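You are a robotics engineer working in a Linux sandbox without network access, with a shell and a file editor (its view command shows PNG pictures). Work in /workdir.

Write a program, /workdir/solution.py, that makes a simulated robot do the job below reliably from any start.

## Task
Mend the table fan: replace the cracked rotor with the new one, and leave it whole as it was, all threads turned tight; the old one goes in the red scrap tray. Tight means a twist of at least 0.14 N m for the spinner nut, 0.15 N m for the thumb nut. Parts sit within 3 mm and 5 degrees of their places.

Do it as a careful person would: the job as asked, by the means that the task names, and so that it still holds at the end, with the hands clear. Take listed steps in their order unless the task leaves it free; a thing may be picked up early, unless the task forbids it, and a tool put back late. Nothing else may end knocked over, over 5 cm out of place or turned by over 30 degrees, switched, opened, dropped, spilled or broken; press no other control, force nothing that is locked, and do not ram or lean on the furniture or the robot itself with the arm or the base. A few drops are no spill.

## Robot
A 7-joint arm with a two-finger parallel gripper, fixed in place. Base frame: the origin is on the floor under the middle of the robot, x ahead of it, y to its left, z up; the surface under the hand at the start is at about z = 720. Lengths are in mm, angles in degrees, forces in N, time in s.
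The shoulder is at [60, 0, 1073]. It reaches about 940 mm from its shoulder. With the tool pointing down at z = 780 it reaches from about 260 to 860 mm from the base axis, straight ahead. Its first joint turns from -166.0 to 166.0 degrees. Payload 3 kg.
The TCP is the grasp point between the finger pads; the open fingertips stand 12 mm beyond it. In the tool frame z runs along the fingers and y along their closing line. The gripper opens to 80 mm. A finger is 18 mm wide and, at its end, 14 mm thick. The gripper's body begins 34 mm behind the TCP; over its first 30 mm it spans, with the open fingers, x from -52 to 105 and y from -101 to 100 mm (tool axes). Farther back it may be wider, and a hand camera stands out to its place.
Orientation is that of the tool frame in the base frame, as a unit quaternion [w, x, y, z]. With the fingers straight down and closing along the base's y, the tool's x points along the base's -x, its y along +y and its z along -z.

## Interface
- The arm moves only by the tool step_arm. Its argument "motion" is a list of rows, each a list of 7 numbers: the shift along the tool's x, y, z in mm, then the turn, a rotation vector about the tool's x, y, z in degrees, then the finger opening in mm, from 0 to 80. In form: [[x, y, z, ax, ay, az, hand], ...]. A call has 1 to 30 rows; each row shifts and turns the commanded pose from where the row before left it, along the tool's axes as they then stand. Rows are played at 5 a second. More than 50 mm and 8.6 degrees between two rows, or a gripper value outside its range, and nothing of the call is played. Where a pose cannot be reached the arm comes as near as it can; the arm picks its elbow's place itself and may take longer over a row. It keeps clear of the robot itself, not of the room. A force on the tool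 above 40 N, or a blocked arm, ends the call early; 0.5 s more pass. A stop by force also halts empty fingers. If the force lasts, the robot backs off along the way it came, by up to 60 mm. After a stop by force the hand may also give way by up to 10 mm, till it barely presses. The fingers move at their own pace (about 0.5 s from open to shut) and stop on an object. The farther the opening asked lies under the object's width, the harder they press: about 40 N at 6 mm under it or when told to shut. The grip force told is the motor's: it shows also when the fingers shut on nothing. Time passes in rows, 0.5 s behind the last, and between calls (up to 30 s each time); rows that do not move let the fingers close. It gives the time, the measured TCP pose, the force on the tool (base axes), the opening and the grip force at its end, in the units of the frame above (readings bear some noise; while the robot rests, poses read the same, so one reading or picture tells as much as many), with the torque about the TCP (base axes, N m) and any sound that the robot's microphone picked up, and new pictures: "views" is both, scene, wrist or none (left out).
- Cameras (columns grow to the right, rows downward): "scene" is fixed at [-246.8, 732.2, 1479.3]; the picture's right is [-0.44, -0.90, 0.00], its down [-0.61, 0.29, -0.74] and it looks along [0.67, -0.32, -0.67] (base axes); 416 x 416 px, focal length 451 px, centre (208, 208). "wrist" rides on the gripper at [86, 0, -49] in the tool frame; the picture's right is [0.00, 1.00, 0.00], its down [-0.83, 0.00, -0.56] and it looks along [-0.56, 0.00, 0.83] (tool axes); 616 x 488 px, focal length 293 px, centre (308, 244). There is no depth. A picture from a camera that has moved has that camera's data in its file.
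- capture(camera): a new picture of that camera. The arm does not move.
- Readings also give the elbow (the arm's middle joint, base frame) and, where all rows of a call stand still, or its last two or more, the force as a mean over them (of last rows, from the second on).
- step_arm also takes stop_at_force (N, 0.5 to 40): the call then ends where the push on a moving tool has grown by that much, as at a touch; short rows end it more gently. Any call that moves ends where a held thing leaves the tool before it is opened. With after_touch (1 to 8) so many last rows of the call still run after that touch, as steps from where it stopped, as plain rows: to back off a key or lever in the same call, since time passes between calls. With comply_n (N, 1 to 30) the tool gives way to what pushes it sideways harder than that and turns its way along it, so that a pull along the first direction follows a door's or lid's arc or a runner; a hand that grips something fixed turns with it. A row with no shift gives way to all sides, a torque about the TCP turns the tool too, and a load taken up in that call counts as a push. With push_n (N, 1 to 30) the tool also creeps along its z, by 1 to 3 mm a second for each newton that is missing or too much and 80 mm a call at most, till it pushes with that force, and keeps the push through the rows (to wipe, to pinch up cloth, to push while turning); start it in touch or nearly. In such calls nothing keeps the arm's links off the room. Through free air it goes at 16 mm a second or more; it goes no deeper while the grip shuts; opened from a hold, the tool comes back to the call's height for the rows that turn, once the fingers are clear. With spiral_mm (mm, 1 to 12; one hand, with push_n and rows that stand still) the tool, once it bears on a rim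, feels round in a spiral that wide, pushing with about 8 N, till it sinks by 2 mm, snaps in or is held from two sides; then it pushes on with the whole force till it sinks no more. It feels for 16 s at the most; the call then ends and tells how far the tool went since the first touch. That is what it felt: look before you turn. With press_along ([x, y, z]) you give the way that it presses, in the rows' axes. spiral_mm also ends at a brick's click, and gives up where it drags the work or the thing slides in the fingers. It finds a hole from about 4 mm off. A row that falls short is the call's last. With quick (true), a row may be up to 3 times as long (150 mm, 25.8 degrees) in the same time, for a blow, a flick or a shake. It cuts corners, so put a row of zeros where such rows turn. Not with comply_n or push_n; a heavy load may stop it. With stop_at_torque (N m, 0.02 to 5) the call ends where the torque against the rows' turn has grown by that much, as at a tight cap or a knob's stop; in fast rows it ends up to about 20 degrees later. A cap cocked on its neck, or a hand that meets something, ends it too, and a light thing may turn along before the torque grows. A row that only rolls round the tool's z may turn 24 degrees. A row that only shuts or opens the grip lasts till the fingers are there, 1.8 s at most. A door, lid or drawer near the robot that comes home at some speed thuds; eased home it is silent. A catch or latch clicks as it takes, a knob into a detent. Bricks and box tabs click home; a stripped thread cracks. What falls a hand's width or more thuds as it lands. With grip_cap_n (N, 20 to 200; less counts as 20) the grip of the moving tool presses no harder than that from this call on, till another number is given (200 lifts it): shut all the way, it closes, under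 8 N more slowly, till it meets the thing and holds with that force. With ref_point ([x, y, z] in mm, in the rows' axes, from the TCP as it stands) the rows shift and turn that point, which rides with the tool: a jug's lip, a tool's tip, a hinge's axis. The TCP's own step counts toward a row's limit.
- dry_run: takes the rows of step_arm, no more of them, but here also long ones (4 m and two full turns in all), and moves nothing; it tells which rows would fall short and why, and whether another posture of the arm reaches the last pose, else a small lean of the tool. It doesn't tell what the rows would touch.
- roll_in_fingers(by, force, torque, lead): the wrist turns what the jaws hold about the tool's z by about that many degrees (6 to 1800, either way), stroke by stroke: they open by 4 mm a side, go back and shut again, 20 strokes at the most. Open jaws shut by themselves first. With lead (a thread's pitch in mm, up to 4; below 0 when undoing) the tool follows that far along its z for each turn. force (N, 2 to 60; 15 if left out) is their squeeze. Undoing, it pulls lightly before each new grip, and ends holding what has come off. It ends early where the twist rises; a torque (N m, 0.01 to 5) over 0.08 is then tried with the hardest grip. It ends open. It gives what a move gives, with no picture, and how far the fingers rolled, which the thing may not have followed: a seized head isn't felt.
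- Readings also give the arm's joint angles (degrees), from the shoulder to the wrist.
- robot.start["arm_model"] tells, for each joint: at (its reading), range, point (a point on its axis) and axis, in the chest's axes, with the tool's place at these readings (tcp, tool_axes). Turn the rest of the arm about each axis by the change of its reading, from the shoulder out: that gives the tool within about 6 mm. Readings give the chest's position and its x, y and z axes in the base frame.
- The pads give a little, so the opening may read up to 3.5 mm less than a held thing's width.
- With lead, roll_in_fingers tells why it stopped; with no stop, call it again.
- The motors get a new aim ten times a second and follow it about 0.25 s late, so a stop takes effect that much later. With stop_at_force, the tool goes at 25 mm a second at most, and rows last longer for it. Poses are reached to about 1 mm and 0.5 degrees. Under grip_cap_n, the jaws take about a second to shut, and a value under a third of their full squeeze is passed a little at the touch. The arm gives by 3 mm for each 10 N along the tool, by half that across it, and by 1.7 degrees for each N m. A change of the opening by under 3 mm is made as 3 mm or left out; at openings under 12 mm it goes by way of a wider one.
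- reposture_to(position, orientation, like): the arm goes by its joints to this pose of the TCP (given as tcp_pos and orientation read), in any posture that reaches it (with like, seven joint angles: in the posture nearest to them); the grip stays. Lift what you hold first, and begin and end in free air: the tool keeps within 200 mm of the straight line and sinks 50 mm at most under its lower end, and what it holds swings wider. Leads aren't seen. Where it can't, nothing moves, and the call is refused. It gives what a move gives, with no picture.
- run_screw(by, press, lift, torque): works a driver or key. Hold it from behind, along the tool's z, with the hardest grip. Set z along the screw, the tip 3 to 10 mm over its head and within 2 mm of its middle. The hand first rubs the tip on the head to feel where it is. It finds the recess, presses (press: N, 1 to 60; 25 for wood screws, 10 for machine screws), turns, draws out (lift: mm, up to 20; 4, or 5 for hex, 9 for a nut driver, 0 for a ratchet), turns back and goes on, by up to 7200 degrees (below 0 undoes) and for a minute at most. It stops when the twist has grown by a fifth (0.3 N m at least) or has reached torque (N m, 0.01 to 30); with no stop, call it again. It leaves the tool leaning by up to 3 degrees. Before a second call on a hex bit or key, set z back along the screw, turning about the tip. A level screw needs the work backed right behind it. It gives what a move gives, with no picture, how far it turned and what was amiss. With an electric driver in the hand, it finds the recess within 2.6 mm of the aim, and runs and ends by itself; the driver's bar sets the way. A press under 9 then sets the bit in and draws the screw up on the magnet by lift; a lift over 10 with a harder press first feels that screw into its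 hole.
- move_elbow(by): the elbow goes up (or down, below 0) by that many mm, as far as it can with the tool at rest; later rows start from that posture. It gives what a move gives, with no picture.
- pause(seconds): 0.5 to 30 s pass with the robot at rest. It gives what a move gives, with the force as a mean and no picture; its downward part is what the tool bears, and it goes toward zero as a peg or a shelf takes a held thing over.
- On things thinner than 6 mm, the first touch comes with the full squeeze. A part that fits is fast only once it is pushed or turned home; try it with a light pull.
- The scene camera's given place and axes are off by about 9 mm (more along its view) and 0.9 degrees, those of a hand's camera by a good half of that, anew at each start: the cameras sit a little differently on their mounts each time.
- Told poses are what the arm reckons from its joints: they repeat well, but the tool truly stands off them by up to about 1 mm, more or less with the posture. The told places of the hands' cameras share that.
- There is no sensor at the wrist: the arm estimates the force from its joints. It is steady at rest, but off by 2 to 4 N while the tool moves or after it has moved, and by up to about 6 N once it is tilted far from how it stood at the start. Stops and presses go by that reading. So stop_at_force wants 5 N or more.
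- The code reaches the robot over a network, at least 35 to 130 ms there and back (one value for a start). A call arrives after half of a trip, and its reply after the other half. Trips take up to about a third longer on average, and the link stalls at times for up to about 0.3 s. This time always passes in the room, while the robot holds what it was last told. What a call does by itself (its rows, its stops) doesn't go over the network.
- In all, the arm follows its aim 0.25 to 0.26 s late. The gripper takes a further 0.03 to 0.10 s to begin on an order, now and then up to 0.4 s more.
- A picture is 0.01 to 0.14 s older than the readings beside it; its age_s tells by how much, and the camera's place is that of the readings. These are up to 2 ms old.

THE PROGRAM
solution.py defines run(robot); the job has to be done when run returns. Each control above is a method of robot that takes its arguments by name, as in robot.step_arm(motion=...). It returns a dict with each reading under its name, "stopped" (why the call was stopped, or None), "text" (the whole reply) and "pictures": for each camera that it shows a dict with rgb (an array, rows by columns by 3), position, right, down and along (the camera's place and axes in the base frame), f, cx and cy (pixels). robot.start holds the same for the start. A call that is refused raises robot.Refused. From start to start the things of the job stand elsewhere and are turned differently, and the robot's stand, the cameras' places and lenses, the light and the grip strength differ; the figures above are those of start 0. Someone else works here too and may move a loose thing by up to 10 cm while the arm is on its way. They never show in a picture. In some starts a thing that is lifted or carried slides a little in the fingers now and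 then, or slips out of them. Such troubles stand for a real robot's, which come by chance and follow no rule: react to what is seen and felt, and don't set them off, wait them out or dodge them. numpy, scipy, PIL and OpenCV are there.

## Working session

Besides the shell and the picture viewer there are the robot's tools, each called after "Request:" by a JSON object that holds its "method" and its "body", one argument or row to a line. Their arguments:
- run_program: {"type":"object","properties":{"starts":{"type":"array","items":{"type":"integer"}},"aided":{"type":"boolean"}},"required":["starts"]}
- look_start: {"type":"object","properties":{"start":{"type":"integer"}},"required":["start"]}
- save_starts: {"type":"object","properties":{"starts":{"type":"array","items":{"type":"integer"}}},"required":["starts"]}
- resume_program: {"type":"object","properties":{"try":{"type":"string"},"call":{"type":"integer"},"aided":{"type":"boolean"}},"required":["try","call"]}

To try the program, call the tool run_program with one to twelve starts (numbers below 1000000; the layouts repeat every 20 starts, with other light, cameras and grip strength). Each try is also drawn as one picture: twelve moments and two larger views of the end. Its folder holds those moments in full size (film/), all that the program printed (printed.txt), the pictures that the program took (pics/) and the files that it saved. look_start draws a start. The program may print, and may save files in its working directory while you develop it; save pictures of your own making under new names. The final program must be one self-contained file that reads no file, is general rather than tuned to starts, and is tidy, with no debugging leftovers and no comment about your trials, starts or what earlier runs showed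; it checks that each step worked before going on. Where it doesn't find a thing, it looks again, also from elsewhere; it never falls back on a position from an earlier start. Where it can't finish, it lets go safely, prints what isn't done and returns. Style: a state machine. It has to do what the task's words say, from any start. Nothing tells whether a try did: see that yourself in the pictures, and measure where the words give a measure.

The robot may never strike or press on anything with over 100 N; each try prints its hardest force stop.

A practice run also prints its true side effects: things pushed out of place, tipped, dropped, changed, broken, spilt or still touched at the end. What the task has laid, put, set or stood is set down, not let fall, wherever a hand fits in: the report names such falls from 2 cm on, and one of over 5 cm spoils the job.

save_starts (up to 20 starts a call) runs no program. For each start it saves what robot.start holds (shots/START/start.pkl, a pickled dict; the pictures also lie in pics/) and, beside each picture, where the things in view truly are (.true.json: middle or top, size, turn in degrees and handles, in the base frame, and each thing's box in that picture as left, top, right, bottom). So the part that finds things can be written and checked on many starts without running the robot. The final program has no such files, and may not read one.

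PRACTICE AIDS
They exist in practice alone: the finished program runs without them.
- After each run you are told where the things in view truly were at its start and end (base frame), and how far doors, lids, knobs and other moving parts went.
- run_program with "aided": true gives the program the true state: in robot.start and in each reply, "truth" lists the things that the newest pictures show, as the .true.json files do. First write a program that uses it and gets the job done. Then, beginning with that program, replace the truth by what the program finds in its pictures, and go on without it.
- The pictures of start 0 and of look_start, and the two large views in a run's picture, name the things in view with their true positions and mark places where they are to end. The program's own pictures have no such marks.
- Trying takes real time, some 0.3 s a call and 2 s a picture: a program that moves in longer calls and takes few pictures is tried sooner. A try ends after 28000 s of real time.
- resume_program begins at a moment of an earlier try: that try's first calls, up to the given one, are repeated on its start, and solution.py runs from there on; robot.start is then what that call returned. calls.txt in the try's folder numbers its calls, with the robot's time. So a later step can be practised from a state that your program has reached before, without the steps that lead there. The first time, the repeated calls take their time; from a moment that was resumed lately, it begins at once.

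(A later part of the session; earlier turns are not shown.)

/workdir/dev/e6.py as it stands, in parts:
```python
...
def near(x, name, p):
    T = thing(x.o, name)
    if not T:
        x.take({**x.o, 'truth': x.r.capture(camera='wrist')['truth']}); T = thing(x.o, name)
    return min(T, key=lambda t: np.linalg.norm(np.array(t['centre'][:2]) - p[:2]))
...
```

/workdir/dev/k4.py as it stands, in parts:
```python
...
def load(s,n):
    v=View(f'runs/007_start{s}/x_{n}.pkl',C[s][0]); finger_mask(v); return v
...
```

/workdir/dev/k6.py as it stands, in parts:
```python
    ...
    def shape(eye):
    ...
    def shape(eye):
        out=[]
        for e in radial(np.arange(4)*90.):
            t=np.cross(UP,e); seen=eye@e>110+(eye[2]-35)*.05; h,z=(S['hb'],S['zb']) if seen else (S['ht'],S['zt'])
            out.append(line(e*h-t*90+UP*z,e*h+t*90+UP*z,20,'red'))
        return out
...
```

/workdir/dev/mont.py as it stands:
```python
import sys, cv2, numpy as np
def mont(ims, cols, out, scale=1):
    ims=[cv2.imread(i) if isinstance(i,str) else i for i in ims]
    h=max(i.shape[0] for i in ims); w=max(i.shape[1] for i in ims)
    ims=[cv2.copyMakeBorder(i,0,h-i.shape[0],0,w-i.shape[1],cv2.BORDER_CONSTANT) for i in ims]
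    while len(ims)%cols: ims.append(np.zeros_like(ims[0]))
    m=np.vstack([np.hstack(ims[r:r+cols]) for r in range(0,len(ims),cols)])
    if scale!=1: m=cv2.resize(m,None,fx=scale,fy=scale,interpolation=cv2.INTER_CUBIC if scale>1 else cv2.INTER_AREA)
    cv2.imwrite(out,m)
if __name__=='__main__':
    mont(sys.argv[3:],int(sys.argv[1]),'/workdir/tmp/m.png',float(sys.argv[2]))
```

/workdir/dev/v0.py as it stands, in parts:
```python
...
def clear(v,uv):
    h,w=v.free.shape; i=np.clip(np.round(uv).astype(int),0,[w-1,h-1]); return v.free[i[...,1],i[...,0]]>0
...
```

```bash
cd /workdir; df -h . | tail -1; ls runs/007_start9/pics | head -4; cat runs/007_start9/pics/*wrist.json | head -1 | cut -c1-400; mkdir -p src; cat > src/a_base.py <<'E'
"""Mend the table fan: swap its cracked rotor for the new one and close it up tight.

All parts are found with the wrist camera, by fitting their known outlines to the
edges in a picture. A pose is (x, y, z, tilt about x, tilt about y, yaw) in mm and
degrees. A part's origin is the middle of its underside; the fan's is the middle of
its housing's rim, with x toward a stud; the hand's is the TCP, with z up along the
fingers and x the way the camera looks.
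"""
from dataclasses import dataclass
from typing import Callable, Optional

import cv2
import numpy as np
from scipy.ndimage import map_coordinates
from scipy.optimize import least_squares
from scipy.spatial.transform import Rotation

# The robot.
SHOULDER = np.array([60.0, 0.0])
TABLE_Z = 720.0         # as told; measured when the camera is calibrated
EASY_REACH = 770.0      # from the shoulder's axis, with the fingers upright at the table
FINGER_TIP = 9.9        # where the pads are seen to end beyond the TCP

# The fan.
RIM_HEIGHT = 135.0      # housing's rim over the table
FAN_RADIUS = 130.0      # over its lugs and pivots
FAN_TOP = 40.0          # grille's knob over the rim
STUD_CIRCLE = 114.0
TRAY_FLOOR = 4.0

UP = np.array([0.0, 0.0, 1.0])
ORIGIN = np.zeros(6)
FLIP = np.diag([-1.0, 1.0, -1.0])   # between the hand's axes and the tool's


class Trouble(Exception):
    """A step cannot be finished."""


class Slipped(Exception):
    """The part has left the fingers."""


# --------------------------------------------------------------------- poses

def unit(v):
    return v / np.maximum(np.linalg.norm(v, axis=-1, keepdims=True), 1e-9)


def radial(degrees):
    a = np.radians(degrees)
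    return np.stack([np.cos(a), np.sin(a), np.zeros_like(a)], -1)


def wrap(angle, period=360.0):
    return (angle + period / 2) % period - period / 2


def heading(v):
    return np.degrees(np.arctan2(v[1], v[0]))


def bearing(place):
    return heading(place[:2] - SHOULDER)


def apart(a, b):
    return np.linalg.norm(np.asarray(a)[..., :2] - np.asarray(b)[..., :2], axis=-1)


def upright(place, z, yaw=0.0):
    return np.array([place[0], place[1], z, 0.0, 0.0, yaw])


def raised(pose, dz):
    return pose + [0, 0, dz, 0, 0, 0]


def tilt_of(pose):
    return np.hypot(pose[3], pose[4])


def turn(yaw):
    c, s = np.cos(np.radians(yaw)), np.sin(np.radians(yaw))
    return np.array([[c, -s, 0], [s, c, 0], [0, 0, 1]])


def axes_of(pose):
    return cv2.Rodrigues(np.radians([pose[3], pose[4], 0.0]))[0] @ turn(pose[5])


def pose_of(origin, axes, near_yaw):
    yaw = heading([axes[0, 0] + axes[1, 1], axes[1, 0] - axes[0, 1]])
    tilt = Rotation.from_matrix(axes @ turn(-yaw)).as_rotvec(degrees=True)
    return np.r_[origin, tilt[:2], near_yaw + wrap(yaw - near_yaw)]


def points_of(pose, points):
    return pose[:3] + np.asarray(points) @ axes_of(pose).T


def compose(a, b):
    return pose_of(points_of(a, b[:3]), axes_of(a) @ axes_of(b), a[5] + b[5])


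def invert(pose):
    back = axes_of(pose).T
    return pose_of(-back @ pose[:3], back, -pose[5])


def relative(frame, pose):
    return compose(invert(frame), pose)


# ------------------------------------------------------------------ outlines
# An outline is a function of the eye's place in the part's axes. It gives a list
# of (points, tangents, cue): the cue falls from the left of a tangent to its right.

CUES = {
    "white": (0.0, 0.3, 0.7),
    "light": (0.33, 0.34, 0.33),
    "dark": (-0.33, -0.34, -0.33),
    "teal": (-1.0, 0.5, 0.5),
    "red": (0.7, -0.7, 0.0),
    "yellow": (0.1, 0.9, -0.8),
}


def arc(radius, z, angles, cue, centre=(0, 0, 0), way=1):
    out = radial(angles)
    points = centre + out * np.reshape(radius, (-1, 1)) + UP * np.reshape(z, (-1, 1))
    return points, way * np.cross(UP, out), cue


def line(a, b, count, cue, way=1):
    a, b = np.asarray(a, float), np.asarray(b, float)
    return np.linspace(a, b, count), np.tile(way * unit(b - a), (count, 1)), cue


def rod(eye, points, tangents, radius, cue):
    side = radius * unit(np.cross(tangents, eye - points))
    return np.r_[points + side, points - side], np.r_[tangents, -tangents], cue


def near_side(eye, radius):
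    """Middle and half width, in degrees, of the side of an upright cylinder that the eye sees."""
    return heading(eye), np.degrees(np.arccos(min(1.0, radius / np.hypot(*eye[:2]))))


def flanks(eye, radius, low, high, cue):
    middle, half = near_side(eye, radius)
    feet = [(way, radius * radial(middle + way * half)) for way in (1, -1)]
    return [line(foot + UP * low, foot + UP * high, 6, cue, way) for way, foot in feet]


def rim_angles(eye):
    """Angles round the rim between the studs, and where its outer wall faces the eye."""
    angles = np.arange(0.0, 360.0, 3.0)
    angles = angles[abs(wrap(angles, 120)) > 9]
    return angles, radial(angles) @ eye > 101


def grille_rim(eye):
    angles, wall = rim_angles(eye)
    return [arc(np.where(wall, 101.4, 101.8), np.where(wall, -0.7, 5.65), angles, "white")]


def grille_outline(eye):
    spokes = np.arange(24) * 15.0
    out = radial(spokes)
    steep = out[apart(out * 85, eye) < 1.1 * eye[2]]
    edges = grille_rim(eye) + [rod(eye, *arc(59.8, 19.55, spokes + 7.5, "")[:2], 1.24, "white")]
    for wires, radii, z70, slope in ((steep, (89, 85, 81), 21.95, -0.641),
                                     (out, (70, 66, 54, 48), 19.05, -0.055)):
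        points = np.concatenate([wires * r + UP * (z70 + slope * (r - 70)) for r in radii])
        edges.append(rod(eye, points, np.tile(unit(wires + UP * slope), (len(radii), 1)), 1.28, "white"))
    return edges


def eyelet_outline(eye):
    edges = []
    for angle in (0.0, 120.0, 240.0):
        centre = STUD_CIRCLE * radial(angle)
        round_it = angle + np.linspace(-110, 110, 15)
        wall = radial(round_it) @ (eye - centre) > 11
        edges.append(arc(11.0, np.where(wall, 0.0, 4.0), round_it, "white", centre))
    return edges


def housing_outline(eye):
    angles, wall = rim_angles(eye)
    edges = [arc(100.3, 0, angles[~wall], "teal"), arc(100.3, 0, angles[wall], "light"),
             arc(95.3, 0, np.arange(0.0, 360.0, 3.0), "light", way=-1)]
    return edges + lug_outline(eye)


def lug_outline(eye):
    edges = []
    for out in radial(np.array([0.0, 120.0, 240.0])):
        for way in (1, -1):
            side = way * np.cross(UP, out)
            inner, z = (109, -7.5) if eye @ side > 9 else (104, -2.0)
            ends = [out * r + side * 9.15 + UP * z for r in (inner, 115)]
            points, tangents, cue = line(*ends, 12, "teal", -way)
            edges.append((points + 1.4 * unit(np.cross(tangents, eye - points)), tangents, cue))
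    return edges


def nut_outline(eye):
    middle, half = near_side(eye, 11.0)
    shoulders = np.r_[np.linspace(45, half, 4), np.linspace(-half, -45, 4)]
    return flanks(eye, 11.0, 5, 14, "dark") + [
        arc(11.0, 15.0, middle + np.linspace(half, 360 - half, 25), "dark"),
        arc(11.0, 4.3, middle + shoulders, "dark"),
        arc(8.5, 0.0, middle + np.linspace(-35, 35, 9), "dark"),
        arc(3.05, 14.45, np.arange(0.0, 360.0, 20.0), "dark")]


def seated_nuts_outline(eye):
    seats = STUD_CIRCLE * radial(np.array([0.0, 120.0, 240.0])) + UP * 4
    return [(points + seat, tangents, cue) for seat in seats
            for points, tangents, cue in nut_outline(eye - seat)]


def spinner_outline(eye):
    middle, half = near_side(eye, 15.4)
    return flanks(eye, 15.4, 1, 11, "dark") + [
        arc(15.4, 0.25, middle + np.linspace(-half, half, 31), "dark"),
        arc(15.1, 15.6, middle + np.linspace(135, 225, 15), "dark")]


BLADE = np.array([[36.3, -22.6, 4.1], [59.2, -30.2, 4.0], [69.8, -27.3, 5.4],
                  [84.1, -10.8, 10.0], [87.2, 2.5, 13.2], [83.2, 16.0, 16.9],
                  [69.7, 27.5, 21.5], [62.2, 26.9, 22.9], [40.5, 13.5, 23.0]])


def rotor_outline(cue):
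    steps = np.diff(BLADE, axis=0)
    points = np.concatenate([BLADE[:-1] + share * steps for share in (0.25, 0.5, 0.75)])
    tangents = np.tile(unit(steps), (3, 1))
    points, tangents = (np.concatenate([v @ turn(72 * k).T for k in range(5)]) for v in (points, tangents))

    def outline(eye):
        at_hub_top = points + (eye - points) * ((34 - points[:, 2]) / (eye[2] - points[:, 2]))[:, None]
        seen = apart(at_hub_top, ORIGIN) > 24
        return [(points[seen], tangents[seen], cue), arc(4.25, 37.3, np.arange(0.0, 360.0, 15.0), "dark")]
    return outline


def tray_outline(eye):
    edges = []
    for out in radial(np.arange(4) * 90.0):
        wall = eye @ out > 108 + 0.07 * eye[2]
        middle = out * 108 + UP * 1.7 if wall else out * 110.5 + UP * 33.5
        side = 90 * np.cross(UP, out)
        edges.append(line(middle - side, middle + side, 20, "red"))
    return edges


def pad_outline(opening):
    def outline(_eye):
        edges = []
        for way in (1, -1):
            y = way * (opening / 2 + np.array([2.5, 7.5, 9.35]))
            edges.append(line((-9, y[0], -FINGER_TIP), (-9, y[1], -FINGER_TIP), 8, "dark", -way))
            edges.append(line((-9, y[2], -7), (-9, y[2], 4), 8, "dark", -way))
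        return edges
    return outline


# A blot is a rough top view for the first search: 1 where the cue is high, -1 where it is low.

def band(r, low, high):
    return ((r >= low) & (r < high)).astype(float)


def disc_blot(radius):
    return lambda r, _a: band(r, 0, radius) - band(r, radius + 8, radius + 14)


def grille_blot(r, _a):
    return band(r, 94, 102) - band(r, 84, 91) - band(r, 105, 111)


def housing_blot(r, _a):
    return band(r, 88, 99) - band(r, 102, 112)


def rotor_blot(r, a):
    off = abs(wrap(a, 72))
    return (band(r, 0, 20) + band(r, 40, 80) * (band(off, 0, 16) - band(off, 29, 37))
            - band(r, 93, 101) / 2)


def tray_blot(r, a):
    depth = r * np.cos(np.radians(wrap(a, 90)))
    return band(depth, 90, 108) - band(depth, 115, 133)


@dataclass(frozen=True)
class Look:
    """What a thing looks like."""
    outline: Callable
    blot: Callable
    cue: str
    level: float        # height of the blot over the thing's origin
    size: float         # half width of the blot
    period: float = 0   # the turn that repeats the blot; 0 for a round one


NUT_LOOK = Look(nut_outline, disc_blot(10), "dark", 8, 26)
SPINNER_LOOK = Look(spinner_outline, disc_blot(15), "dark", 9, 30)
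GRILLE_LOOK = Look(grille_outline, grille_blot, "white", 4, 112)
HOUSING_LOOK = Look(housing_outline, housing_blot, "teal", 0, 112)
NEW_ROTOR_LOOK = Look(rotor_outline("white"), rotor_blot, "white", 14, 102, 72)
OLD_ROTOR_LOOK = Look(rotor_outline("yellow"), rotor_blot, "yellow", 14, 102, 72)
TRAY_LOOK = Look(tray_outline, tray_blot, "red", 28, 170, 90)


# -------------------------------------------------------------------- vision

FINGER_HULL = np.array([[-10, -1, -11], [-10, 16, -11], [10, -1, -11], [10, -1, 9],
                        [-10, -1, 9], [10, 24, 34], [-11, 44, 34], [-11, 18, 8]], float)


class View:
    """A wrist picture, with the hand's pose and the camera's corrected place."""

    def __init__(self, picture, hand, opening, mount):
        self.hand, self.opening = hand, opening
        self.image = cv2.GaussianBlur(picture["rgb"].astype(np.float32), (0, 0), 0.7)
        self.focal = picture["f"]
        self.centre = np.array([picture["cx"], picture["cy"]]) - 0.5
        self.told_eye = np.array(picture["position"], float)
        self.told_axes = np.array([picture["right"], picture["down"], picture["along"]], float).T
        self.cues = {}
        self.remount(mount)
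        self.mask_fingers()

    def remount(self, mount):
        self.eye = self.told_eye + self.told_axes @ mount[:3]
        self.axes = self.told_axes @ cv2.Rodrigues(np.radians(mount[3:]))[0]

    def mask_fingers(self):
        self.clear = np.zeros(self.image.shape[:2], np.uint8)
        self.clear[3:-3, 3:-3] = 1
        for way in (1, -1):
            hull = (FINGER_HULL + [0, self.opening / 2, 0]) * [1, way, 1]
            corners = np.round(self.project(points_of(self.hand, hull))).astype(np.int32)
            cv2.fillConvexPoly(self.clear, cv2.convexHull(corners), 0)

    def project(self, points):
        p = (points - self.eye) @ self.axes
        return p[..., :2] / np.maximum(p[..., 2:], 1e-3) * self.focal + self.centre

    def shows(self, pixels):
        index = np.clip(np.round(pixels), 0, np.array(self.clear.shape[::-1]) - 1).astype(int)
        return self.clear[index[..., 1], index[..., 0]] > 0

    def cue(self, name):
        if name not in self.cues:
            self.cues[name] = self.image @ np.array(CUES[name], np.float32)
        return self.cues[name]

    def from_above(self, xs, ys, z):
        """Log colours on a level grid (rows along y), and where they are seen."""
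        x, y = np.meshgrid(xs, ys)
        pixels = np.clip(self.project(np.dstack([x, y, np.full_like(x, z)])), -9, 9999).astype(np.float32)
        colours = cv2.remap(self.image, pixels[..., 0], pixels[..., 1], cv2.INTER_LINEAR)
        return np.log(colours + 8), self.shows(pixels)


class Edges:
    """The picture's edges next to an outline, sought up to reach pixels to each side."""

    def __init__(self, view, outline, pose, reach, behind_fingers=False):
        self.view, self.scale = view, max(reach / 4, 0.5)
        axes = axes_of(pose)
        steps = np.arange(-reach - 1, reach + 1.01, 0.5)
        found = []
        for points, tangents, cue in outline((view.eye - pose[:3]) @ axes):
            world = pose[:3] + points @ axes.T
            at = view.project(world)
            along = unit(view.project(world + 0.1 * tangents @ axes.T) - at)
            seen = view.shows(at) | behind_fingers
            at, across = at[seen], np.c_[-along[:, 1], along[:, 0]][seen]
            probes = at[:, None] + across[:, None] * steps[:, None]
            values = map_coordinates(view.cue(cue), [probes[..., 1], probes[..., 0]], order=1, mode="nearest")
            fall = values[:, :-2] - values[:, 2:]
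            before, here, after = fall[:, :-2], fall[:, 1:-1], fall[:, 2:]
            peak = (here >= before) & (here > after) & (view.shows(probes[:, 2:-2]) | behind_fingers)
            merit = peak * np.sqrt(np.maximum(here, 0)) * (1 - 0.4 * (steps[2:-2] / reach) ** 2)
            best = np.arange(len(at)), merit.argmax(1)
            bend = np.minimum(before[best] - 2 * here[best] + after[best], -1e-6)
            shift = steps[2:-2][best[1]] + np.clip(0.25 * (before[best] - after[best]) / bend, -0.5, 0.5)
            weight = (merit[best] > 0) * np.clip((here[best] - 2) / 8, 0, 1)
            found.append((points[seen], at + across * shift[:, None], across, weight))
        self.points, self.pixels, self.across, self.weight = (np.concatenate(c) for c in zip(*found))

    def misses(self, pose):
        return ((self.view.project(points_of(pose, self.points)) - self.pixels) * self.across).sum(1)

    def costs(self, pose):
        """Robust residuals. Neighbouring points err alike, so all count as a dozen."""
        miss = self.misses(pose) / self.scale
        return np.sign(miss) * np.sqrt(self.weight * np.log1p(miss ** 2) * 12 / max(len(miss), 12))

    def support(self, pose):
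        """The share of the outline in view that lies on an edge."""
        return np.sum((self.weight > 0.3) & (abs(self.misses(pose)) < 1.5)) / max(len(self.weight), 20)


def support(view, outline, pose):
    return Edges(view, outline, pose, 2).support(pose)


def fit(view, outline, guess, spread, frame=ORIGIN, reaches=(8, 4, 2)):
    """Pose (in frame) that lays the outline on the picture's edges, and its support.

    spread tells how far each number may be off the guess; 0 holds it.
    """
    spread = np.array(spread, float)
    free = spread > 0
    pose = guess.copy()

    def costs(values):
        pose[free] = values
        return np.r_[edges.costs(compose(frame, pose)), (values - guess[free]) / spread[free]]

    for reach in reaches:
        edges = Edges(view, outline, compose(frame, pose), reach)
        pose[free] = least_squares(costs, pose[free], max_nfev=12).x
    return pose, edges.support(compose(frame, pose))


def blot_cue(colours, name):
    red, green, blue = np.moveaxis(colours, -1, 0)
    return {"white": lambda: colours.min(-1), "dark": lambda: -colours.max(-1),
            "teal": lambda: green - red, "red": lambda: red - green,
            "yellow": lambda: 2 * green - red / 2 - blue}[name]()


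def scan(view, look, near, z, span, count=4):
    """Rough poses, best first, for a thing standing at height z within span of a place."""
    step = 2.0 if look.size < 150 else 4.0
    inner, outer = int(look.size / step), int((span + look.size) / step)
    offsets = np.arange(-outer, outer + 1) * step
    colours, seen = view.from_above(near[0] + offsets, near[1] + offsets, z + look.level)
    if not seen.any():
        return []
    values, seen = (blot_cue(colours, look.cue) * seen).astype(np.float32), seen.astype(np.float32)
    x, y = np.meshgrid(*[np.arange(-inner, inner + 1) * step] * 2)
    yaws = np.arange(0.0, look.period or 1, 6.0)
    scores = []
    for yaw in yaws:
        blot = look.blot(np.hypot(x, y), heading([x, y]) - yaw)
        means, cover = [], 1.0
        for side in (np.maximum(blot, 0), np.maximum(-blot, 0)):
            side = (side / side.sum()).astype(np.float32)
            share = cv2.matchTemplate(seen, side, cv2.TM_CCORR)
            means.append(cv2.matchTemplate(values, side, cv2.TM_CCORR) / np.maximum(share, 1e-3))
            cover = np.minimum(cover, share)
        scores.append((means[0] - means[1]) * np.clip(2.5 * cover - 0.5, 0, 1))
    score, best_yaw = np.max(scores, 0), yaws[np.argmax(scores, 0)]
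    poses = []
    for _ in range(count):
        row, col = np.unravel_index(score.argmax(), score.shape)
        if score[row, col] < 0.08:
            break
        poses.append(upright(near[:2] + offsets[[col + inner, row + inner]], z, best_yaw[row, col]))
        cv2.circle(score, (int(col), int(row)), 8, 0, -1)
    return poses


def best_turn(view, outline, pose, turns):
    poses = [pose + [0, 0, 0, 0, 0, angle] for angle in turns]
    return max(poses, key=lambda p: support(view, outline, p))


def refine(view, look, rough, loose=1.0, studs=eyelet_outline):
    """Exact pose from a rough one. loose widens the play in height and tilt."""
    spread = (10, 10, 0.7 * loose, 0.25 * loose, 0.25 * loose, 4 if look.period else 0)
    if look is GRILLE_LOOK:
        rough, _ = fit(view, grille_rim, rough, spread, reaches=(14, 8, 4))
        rough = best_turn(view, grille_outline, rough, np.arange(0, 15, 1.0))
        pose, share = fit(view, grille_outline, rough, spread[:5] + (2,), reaches=(4, 3, 2))
        return best_turn(view, studs, pose, np.arange(0, 120, 15)), share
    if look is HOUSING_LOOK:
        rough, _ = fit(view, housing_outline, rough, spread, reaches=(12, 6))
        rough = best_turn(view, lug_outline, rough, np.arange(0, 120, 1.0))
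        spread = spread[:5] + (2,)
    return fit(view, look.outline, rough, spread, reaches=(12, 6, 3, 2))


def find(view, look, near, z, span, **options):
    """Poses of the things of this look that stand upright at height z, best first."""
    fits = [refine(view, look, rough, **options) for rough in scan(view, look, near, z, span)]
    return [pose for pose, share in sorted(fits, key=lambda f: -f[1]) if share > 0.55]


def calibrate(views, grilles):
    """The camera's offset on its mount and the fan's pose, from the grille's fitted poses."""
    marks = 100 * radial(np.arange(4) * 90.0)
    sights = [(points_of(pose, marks) - view.eye) @ view.axes for view, pose in zip(views, grilles)]
    pads = []

    def costs(values):
        mount, fan = values[:6], values[6:]
        parts = [mount / [5, 5, 5, 1, 1, 1], fan[3:5] / 0.15, [(fan[2] - TABLE_Z - RIM_HEIGHT) / 2]]
        for view, sight in zip(views, sights):
            view.remount(mount)
            parts.append((view.eye + sight @ view.axes.T - points_of(fan, marks)).ravel() / 0.35)
        return np.concatenate(parts + [0.6 * edges.costs(edges.view.hand) for edges in pads])

    values = least_squares(costs, np.r_[ORIGIN, grilles[0]]).x
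    for reach in (8, 3) if len(views) > 2 else ():
        costs(values)
        pads = [Edges(view, pad_outline(view.opening), view.hand, reach, True) for view in views]
        values = least_squares(costs, values).x
    error = 0.35 * np.std(costs(values)[9:9 + marks.size * len(views)])
    for view in views:
        view.mask_fingers()
    return values[:6], values[6:], error
E
cat > dev/t1.py <<'E'
import sys,pickle,time; sys.path.insert(0,'src'); sys.path.insert(0,'dev')
from a_base import *
from mont import mont
np.set_printoptions(suppress=True,linewidth=170,precision=2)
MOUNT=np.array([[0,1,0],[-.8271,0,-.5621],[-.5621,0,.8271]]).T
def old(s,n,q=ORIGIN):
    d=pickle.load(open(f'runs/007_start{s}/x_{n}.pkl','rb')); p=d['pic']; R=np.array([p['right'],p['down'],p['along']]).T@MOUNT.T
    v=View(p,pose_of(p['position']-R@[85.75,0,-48.6],R@FLIP,90),d['g'],q); v.truth=d['truth']; v.rgb=p['rgb']; return v
def tr(v,name):
    return min([t for t in v.truth if t['name']==name],key=lambda t:apart(t['centre'],v.hand))
if __name__=='__main__':
  C={}
  for s in (7,13,1,9,14,17):
    V=[];P=[];q=ORIGIN;t=time.time()
    for n in ['cal0','cal1','cal2','cal3','pre0']:
        v=old(s,n,q); g=find(v,GRILLE_LOOK,fan if V else v.hand,855,40,loose=8,studs=seated_nuts_outline)[0]
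        if V: g[5]=fan[5]+wrap(g[5]-fan[5],120)
        V.append(v); P.append(g); q,fan,e=calibrate(V,P); P=[fit(v,grille_outline,fan,(10,10,6,2,2,2),reaches=(4,2))[0] for v in V]
    print(s,q,fan,round(e,2),[round(p[5],1) for p in P],round(time.time()-t,1)); C[s]=q
  pickle.dump(C,open('tmp/cal3.pkl','wb'))
E
python3 dev/t1.py
```

```text
/dev/vda        252G  2.0G   80G   3% /
000_scene.json
000_scene.png
000_wrist.json
000_wrist.png
{"position": [-43.0, 393.5, 1083.7], "right": [0.0004, 1.0, -0.0018], "down": [0.8271, 0.0006, 0.5622], "along": [0.5622, -0.0018, -0.8271], "f": 292.6, "cx": 308.0, "cy": 244.0, "age_s": 0.031}{"position": [333.1, 400.3, 1047.9], "right": [0.3412, 0.9399, 0.0007], "down": [0.7764, -0.2822, 0.5635], "along": [0.5299, -0.1918, -0.8261], "f": 292.6, "cx": 308.0, "cy": 244.0, "age_s": 0.021}{"positio
7 [-6.66 -0.94  2.52 -0.21  0.41  0.41] [307.9  406.74 855.38   0.03  -0.07  45.13] 0.26 [np.float64(45.2), np.float64(45.1), np.float64(45.1), np.float64(45.1), np.float64(45.2)] 4.5
13 [-1.92 -1.08 -6.97 -0.05  0.19 -0.38] [412.73 370.96 854.89  -0.05   0.12  44.94] 0.16 [np.float64(44.9), np.float64(45.0), np.float64(44.9), np.float64(44.9), np.float64(45.0)] 5.5
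1 [ 3.03  1.78  7.71  0.27  0.38 -0.15] [343.08 371.53 855.33   0.09   0.07  45.01] 0.16 [np.float64(45.0), np.float64(45.0), np.float64(45.0), np.float64(45.0), np.float64(45.0)] 5.4
9 [ 7.24  0.27 -1.18  0.03 -0.44  0.13] [412.87 371.03 854.67   0.     0.08  44.91] 0.2 [np.float64(44.9), np.float64(44.9), np.float64(44.9), np.float64(44.9), np.float64(44.9)] 5.6
14 [-3.02  0.07  6.11 -0.16  0.31 -0.07] [378.03 406.48 855.2   -0.06  -0.    45.03] 0.16 [np.float64(45.0), np.float64(45.0), np.float64(45.0), np.float64(45.0), np.float64(45.0)] 5.6
17 [ 1.25  1.38 -2.32 -0.34 -0.04  0.32] [413.53 371.11 855.    -0.01  -0.03  45.06] 0.17 [np.float64(45.1), np.float64(45.1), np.float64(45.1), np.float64(45.1), np.float64(45.0)] 5.9
```

```bash
cd /workdir; cat > dev/t2.py <<'E'
from t1 import *
C=pickle.load(open('tmp/cal3.pkl','rb'))
def T(s,n,look,name,z,span=150,**kw):
    try: v=old(s,n,C[s])
    except FileNotFoundError: return
    t=time.time(); R=scan(v,look,v.hand,z,span); F=[refine(v,look,r,**kw) for r in R]; dt=time.time()-t
    try: x=tr(v,name); x=(x.get('handles',[x['centre']])[0][:2],x['yaw'])
    except Exception: x=None
    print(s,n,name,x,' | '.join(f'{p[[0,1,2,5]]} {q:.2f}' for p,q in F),f'{dt:.1f}s')
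for s in (7,13):
    for n in ['put_nut0','put_nut1','put_nut2','put_spinner']: T(s,n,NUT_LOOK,'thumb nut',720)
    T(s,'put_spinner',SPINNER_LOOK,'spinner nut',720)
    for n in ['put_grille','gfetch0','gfetch1']: T(s,n,GRILLE_LOOK,'front grille',720)
    for n in ['new0','new1']: T(s,n,NEW_ROTOR_LOOK,'new rotor',720)
    T(s,'put_old',OLD_ROTOR_LOOK,'cracked rotor',724); T(s,'old0',OLD_ROTOR_LOOK,'cracked rotor',808,20)
    for n in ['put_old','over_old']: T(s,n,TRAY_LOOK,'red scrap tray',720)
    for n in ['open0','shaft2']: T(s,n,HOUSING_LOOK,'spinner nut',855)
E
cd dev; cd ..; PYTHONPATH=dev python3 dev/t2.py
```

```text
Traceback (most recent call last):
  File "/workdir/dev/t2.py", line 1, in <module>
    from t1 import *
  File "/workdir/dev/t1.py", line 2, in <module>
    from a_base import *
  File "/workdir/src/a_base.py", line 12, in <module>
    import cv2
ModuleNotFoundError: No module named 'cv2'
```

```bash
cd /workdir; python3 dev/t2.py
```

```text
7 put_nut0 thumb nut ([-57.0, 594.0], 172.0) [ 22.69 725.51 719.9    0.  ] 0.42 | [-56.62 594.29 720.43   0.  ] 1.00 | [ 31.9  712.49 719.98   0.  ] 0.44 | [-13.72 648.33 719.96   0.  ] 0.25 0.5s
7 put_nut1 thumb nut ([516.0, 8.0], 84.0) [516.39   7.62 720.62   0.  ] 0.94 | [524.3   53.74 720.01   0.  ] 0.12 | [480.34  72.58 719.99   0.  ] 0.14 | [498.52  64.5  720.     0.  ] 0.14 0.5s
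7 put_nut2 thumb nut ([-72.0, 664.0], -51.0) [-72.21 664.39 720.5    0.  ] 1.00 | [-56.15 593.95 720.49   0.  ] 0.74 | [ -4.13 731.59 719.99   0.  ] 0.22 | [ 29.05 709.   720.09   0.  ] 0.45 0.4s
7 put_spinner thumb nut ([516.0, 8.0], 84.0) [516.38   7.39 720.46   0.  ] 0.86 | [574.57  22.29 720.03   0.  ] 0.18 | [579.92  32.3  719.95   0.  ] 0.22 | [534.8   65.72 719.97   0.  ] 0.22 0.3s
7 put_spinner spinner nut ([579.0, 28.0], -71.0) [517.77   3.34 719.99   0.  ] 0.21 | [579.47  27.03 720.21   0.  ] 1.00 | [574.88   9.46 719.99   0.  ] 0.02 | [528.51  69.44 720.06   0.  ] 0.26 0.3s
7 put_grille front grille ([71.0, 481.0], -44.0) [ 70.85 481.07 720.42  45.99] 0.91 | [-17.75 584.51 720.07  65.38] 0.17 | [ 73.46 627.09 719.99  70.21] 0.10 | [ 53.61 608.07 719.93  74.12] 0.13 0.9s
7 gfetch0 front grille ([71.0, 481.0], -44.0) [ 71.26 481.51 720.68  46.14] 0.99 | [-79.47 606.75 720.    42.88] 0.05 | [198.6  334.63 720.03 103.03] 0.06 | [221.94 355.33 719.99  66.22] 0.05 0.9s
7 gfetch1 front grille ([71.0, 481.0], -44.0) [ 71.04 480.57 720.38  46.01] 0.88 | [204.66 339.16 719.96  12.2 ] 0.10 | [  4.89 607.2  720.    98.94] 0.11 | [  7.96 529.5  720.    18.74] 0.14 0.8s
7 new0 new rotor ([58.0, 690.0], -171.0) [ 57.84 689.72 720.56  56.12] 1.00 | [ 57.83 689.73 720.55  56.12] 1.00 | [ 57.83 689.72 720.56  56.12] 1.00 | [ -1.26 610.25 720.05  19.11] 0.17 0.4s
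7 new1 new rotor ([58.0, 690.0], -171.0) [ 58.46 689.18 720.01  56.06] 1.00 | [  5.86 601.84 720.05  29.07] 0.08 | [-48.12 729.27 719.94  11.04] 0.06 | [ 58.64 703.77 720.05  59.76] 0.04 0.5s
7 put_old cracked rotor ([493.0, 199.0], -94.0) [492.87 198.71 724.91  60.69] 1.00 | [493.09 198.77 724.8   60.84] 0.63 | [492.92 198.83 724.8   60.63] 0.77 | [492.84 198.72 724.89  60.66] 0.89 0.5s
7 old0 cracked rotor ([306.0, 407.0], -45.0) [306.38 406.4  808.62  37.3 ] 0.90 | [306.35 406.51 808.57  37.24] 0.81 | [314.16 416.26 807.99  41.6 ] 0.14 | [298.62 404.39 808.    36.85] 0.08 0.6s
7 put_old red scrap tray ([494.0, 200.0], -28.0) [494.41 200.28 720.38  61.75] 1.00 | [523.87 184.49 720.46  61.75] 0.45 | [524.79 256.8  720.34  61.72] 0.38 | [558.53 165.88 720.47  61.75] 0.40 0.4s
7 over_old red scrap tray ([494.0, 200.0], -28.0) [584.3  256.64 719.98  35.56] 0.03 | [520.28 211.   719.98  18.58] 0.02 | [593.44 340.23 720.03  83.42] 0.06 | [487.34 319.81 720.03  12.46] 0.03 0.5s
7 open0 spinner nut ([306.0, 407.0], -44.0) [306.94 406.49 856.    46.06] 0.99 | [306.94 406.49 855.96  46.04] 0.99 | [251.72 333.26 855.08  26.41] 0.17 | [306.94 406.49 855.97  46.06] 0.99 1.9s
7 shaft2 spinner nut ([579.0, 28.0], -71.0) [306.15 406.41 855.42  46.02] 0.94 | [306.42 406.49 855.35 117.05] 0.58 | [306.14 406.4  855.43  20.  ] 0.87 | [312.29 426.04 855.12  71.87] 0.17 2.1s
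13 put_nut0 thumb nut ([198.0, 397.0], 174.0) [197.69 396.79 720.28   0.  ] 0.97 | [157.39 521.66 720.07   0.  ] 0.36 | [323.6  322.98 719.95   0.  ] 0.15 | [319.83 398.74 720.     0.  ] 0.10 0.5s
13 put_nut1 thumb nut ([204.0, 461.0], -153.0) [151.83 584.92 719.93   0.  ] 0.24 | [197.89 396.82 720.11   0.  ] 0.61 | [136.82 577.1  719.94   0.  ] 0.19 | [203.72 461.03 720.33   0.  ] 1.00 0.6s
13 put_nut2 thumb nut ([141.0, 453.0], -100.0) [165.93 586.14 720.03   0.  ] 0.49 | [203.8  461.02 720.17   0.  ] 1.00 | [140.39 452.77 720.29   0.  ] 0.97 | [190.98 394.72 719.9    0.  ] 0.28 0.5s
13 put_spinner thumb nut ([141.0, 453.0], -100.0) [165.41 586.09 719.96   0.  ] 0.36 | [204.23 461.11 720.3    0.  ] 0.94 | [193.5  397.42 719.95   0.  ] 0.28 | [178.43 629.23 719.97   0.  ] 0.46 0.3s
13 put_spinner spinner nut ([99.0, 496.0], -72.0) [158.62 589.16 720.01   0.  ] 0.22 | [177.1  635.3  720.03   0.  ] 0.50 | [ 99.18 495.8  719.8    0.  ] 0.91 | [195.23 391.35 720.     0.  ] 0.40 0.4s
13 put_grille front grille ([-14.0, 679.0], -40.0) [-14.66 678.56 720.26  49.58] 0.88 | [120.88 576.4  720.05  45.8 ] 0.10 | [112.31 597.82 719.95 109.31] 0.10 | [110.1  530.72 720.05 103.08] 0.11 0.9s
13 gfetch0 front grille ([-14.0, 679.0], -40.0) [-14.96 678.22 720.42  49.65] 0.99 | [-166.5   797.45  720.     19.07] 0.17 | [-103.9   596.52  719.99    7.28] 0.16 | [113.09 532.86 720.01 117.9 ] 0.03 1.0s
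13 gfetch1 front grille ([-14.0, 679.0], -40.0) [-14.69 678.11 719.95  49.58] 0.87 | [-85.84 795.77 720.   102.01] 0.20 | [-91.89 779.29 719.91 110.96] 0.20 | [-94.72 598.54 719.84 109.07] 0.14 1.0s
13 new0 new rotor ([196.0, 595.0], -51.0) [195.75 594.16 720.57  31.42] 1.00 | [195.75 594.18 720.55  31.42] 1.00 | [195.74 594.16 720.57  31.42] 1.00 | [195.75 594.17 720.57  31.45] 1.00 0.4s
13 new1 new rotor ([196.0, 595.0], -51.0) [195.62 594.4  720.29  31.41] 1.00 | [221.38 501.14 719.85  66.3 ] 0.12 | [197.35 611.04 720.02  36.9 ] 0.09 | [227.31 567.35 720.03  61.8 ] 0.12 0.6s
13 put_old cracked rotor ([577.0, 159.0], -94.0) [575.9  159.52 724.38  60.03] 1.00 | [576.11 159.69 724.32  60.33] 0.54 | [575.92 159.56 724.35  60.07] 0.88 | [587.23 154.66 723.97  59.26] 0.06 0.6s
13 old0 cracked rotor ([414.0, 370.0], -45.0) [413.45 369.1  808.35  37.54] 0.89 | [414.81 379.58 808.04  41.22] 0.10 | [413.44 369.09 808.35  37.54] 0.90 | [418.61 360.85 808.01  34.2 ] 0.12 0.4s
13 put_old red scrap tray ([576.0, 157.0], -45.0) [575.52 157.2  719.53  44.57] 1.00 | [599.22 180.62 719.43  44.54] 0.43 | [605.57 126.71 719.59  44.63] 0.40 | [528.59 111.06 719.47  44.59] 0.56 0.4s
13 over_old red scrap tray ([576.0, 157.0], -45.0) [593.53 170.22 719.86  28.46] 0.09 | [608.93 124.46 719.86  43.95] 0.32 | [658.26  73.72 719.89  44.27] 0.26 | [704.12 270.64 719.96  49.45] 0.04 0.5s
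13 open0 spinner nut ([414.0, 369.0], -44.0) [413.42 368.99 855.15  46.08] 1.00 | [413.42 368.99 855.15  46.09] 1.00 | [413.42 369.   855.15  46.08] 1.00 | [395.27 338.43 855.    28.33] 0.16 1.8s
13 shaft2 spinner nut ([99.0, 496.0], -72.0) [413.6  369.2  854.65  46.06] 0.95 | [419.63 377.94 854.81  51.2 ] 0.20 | [410.47 362.41 855.14  42.48] 0.25 | [436.71 376.14 854.78  33.47] 0.15 2.0s
```

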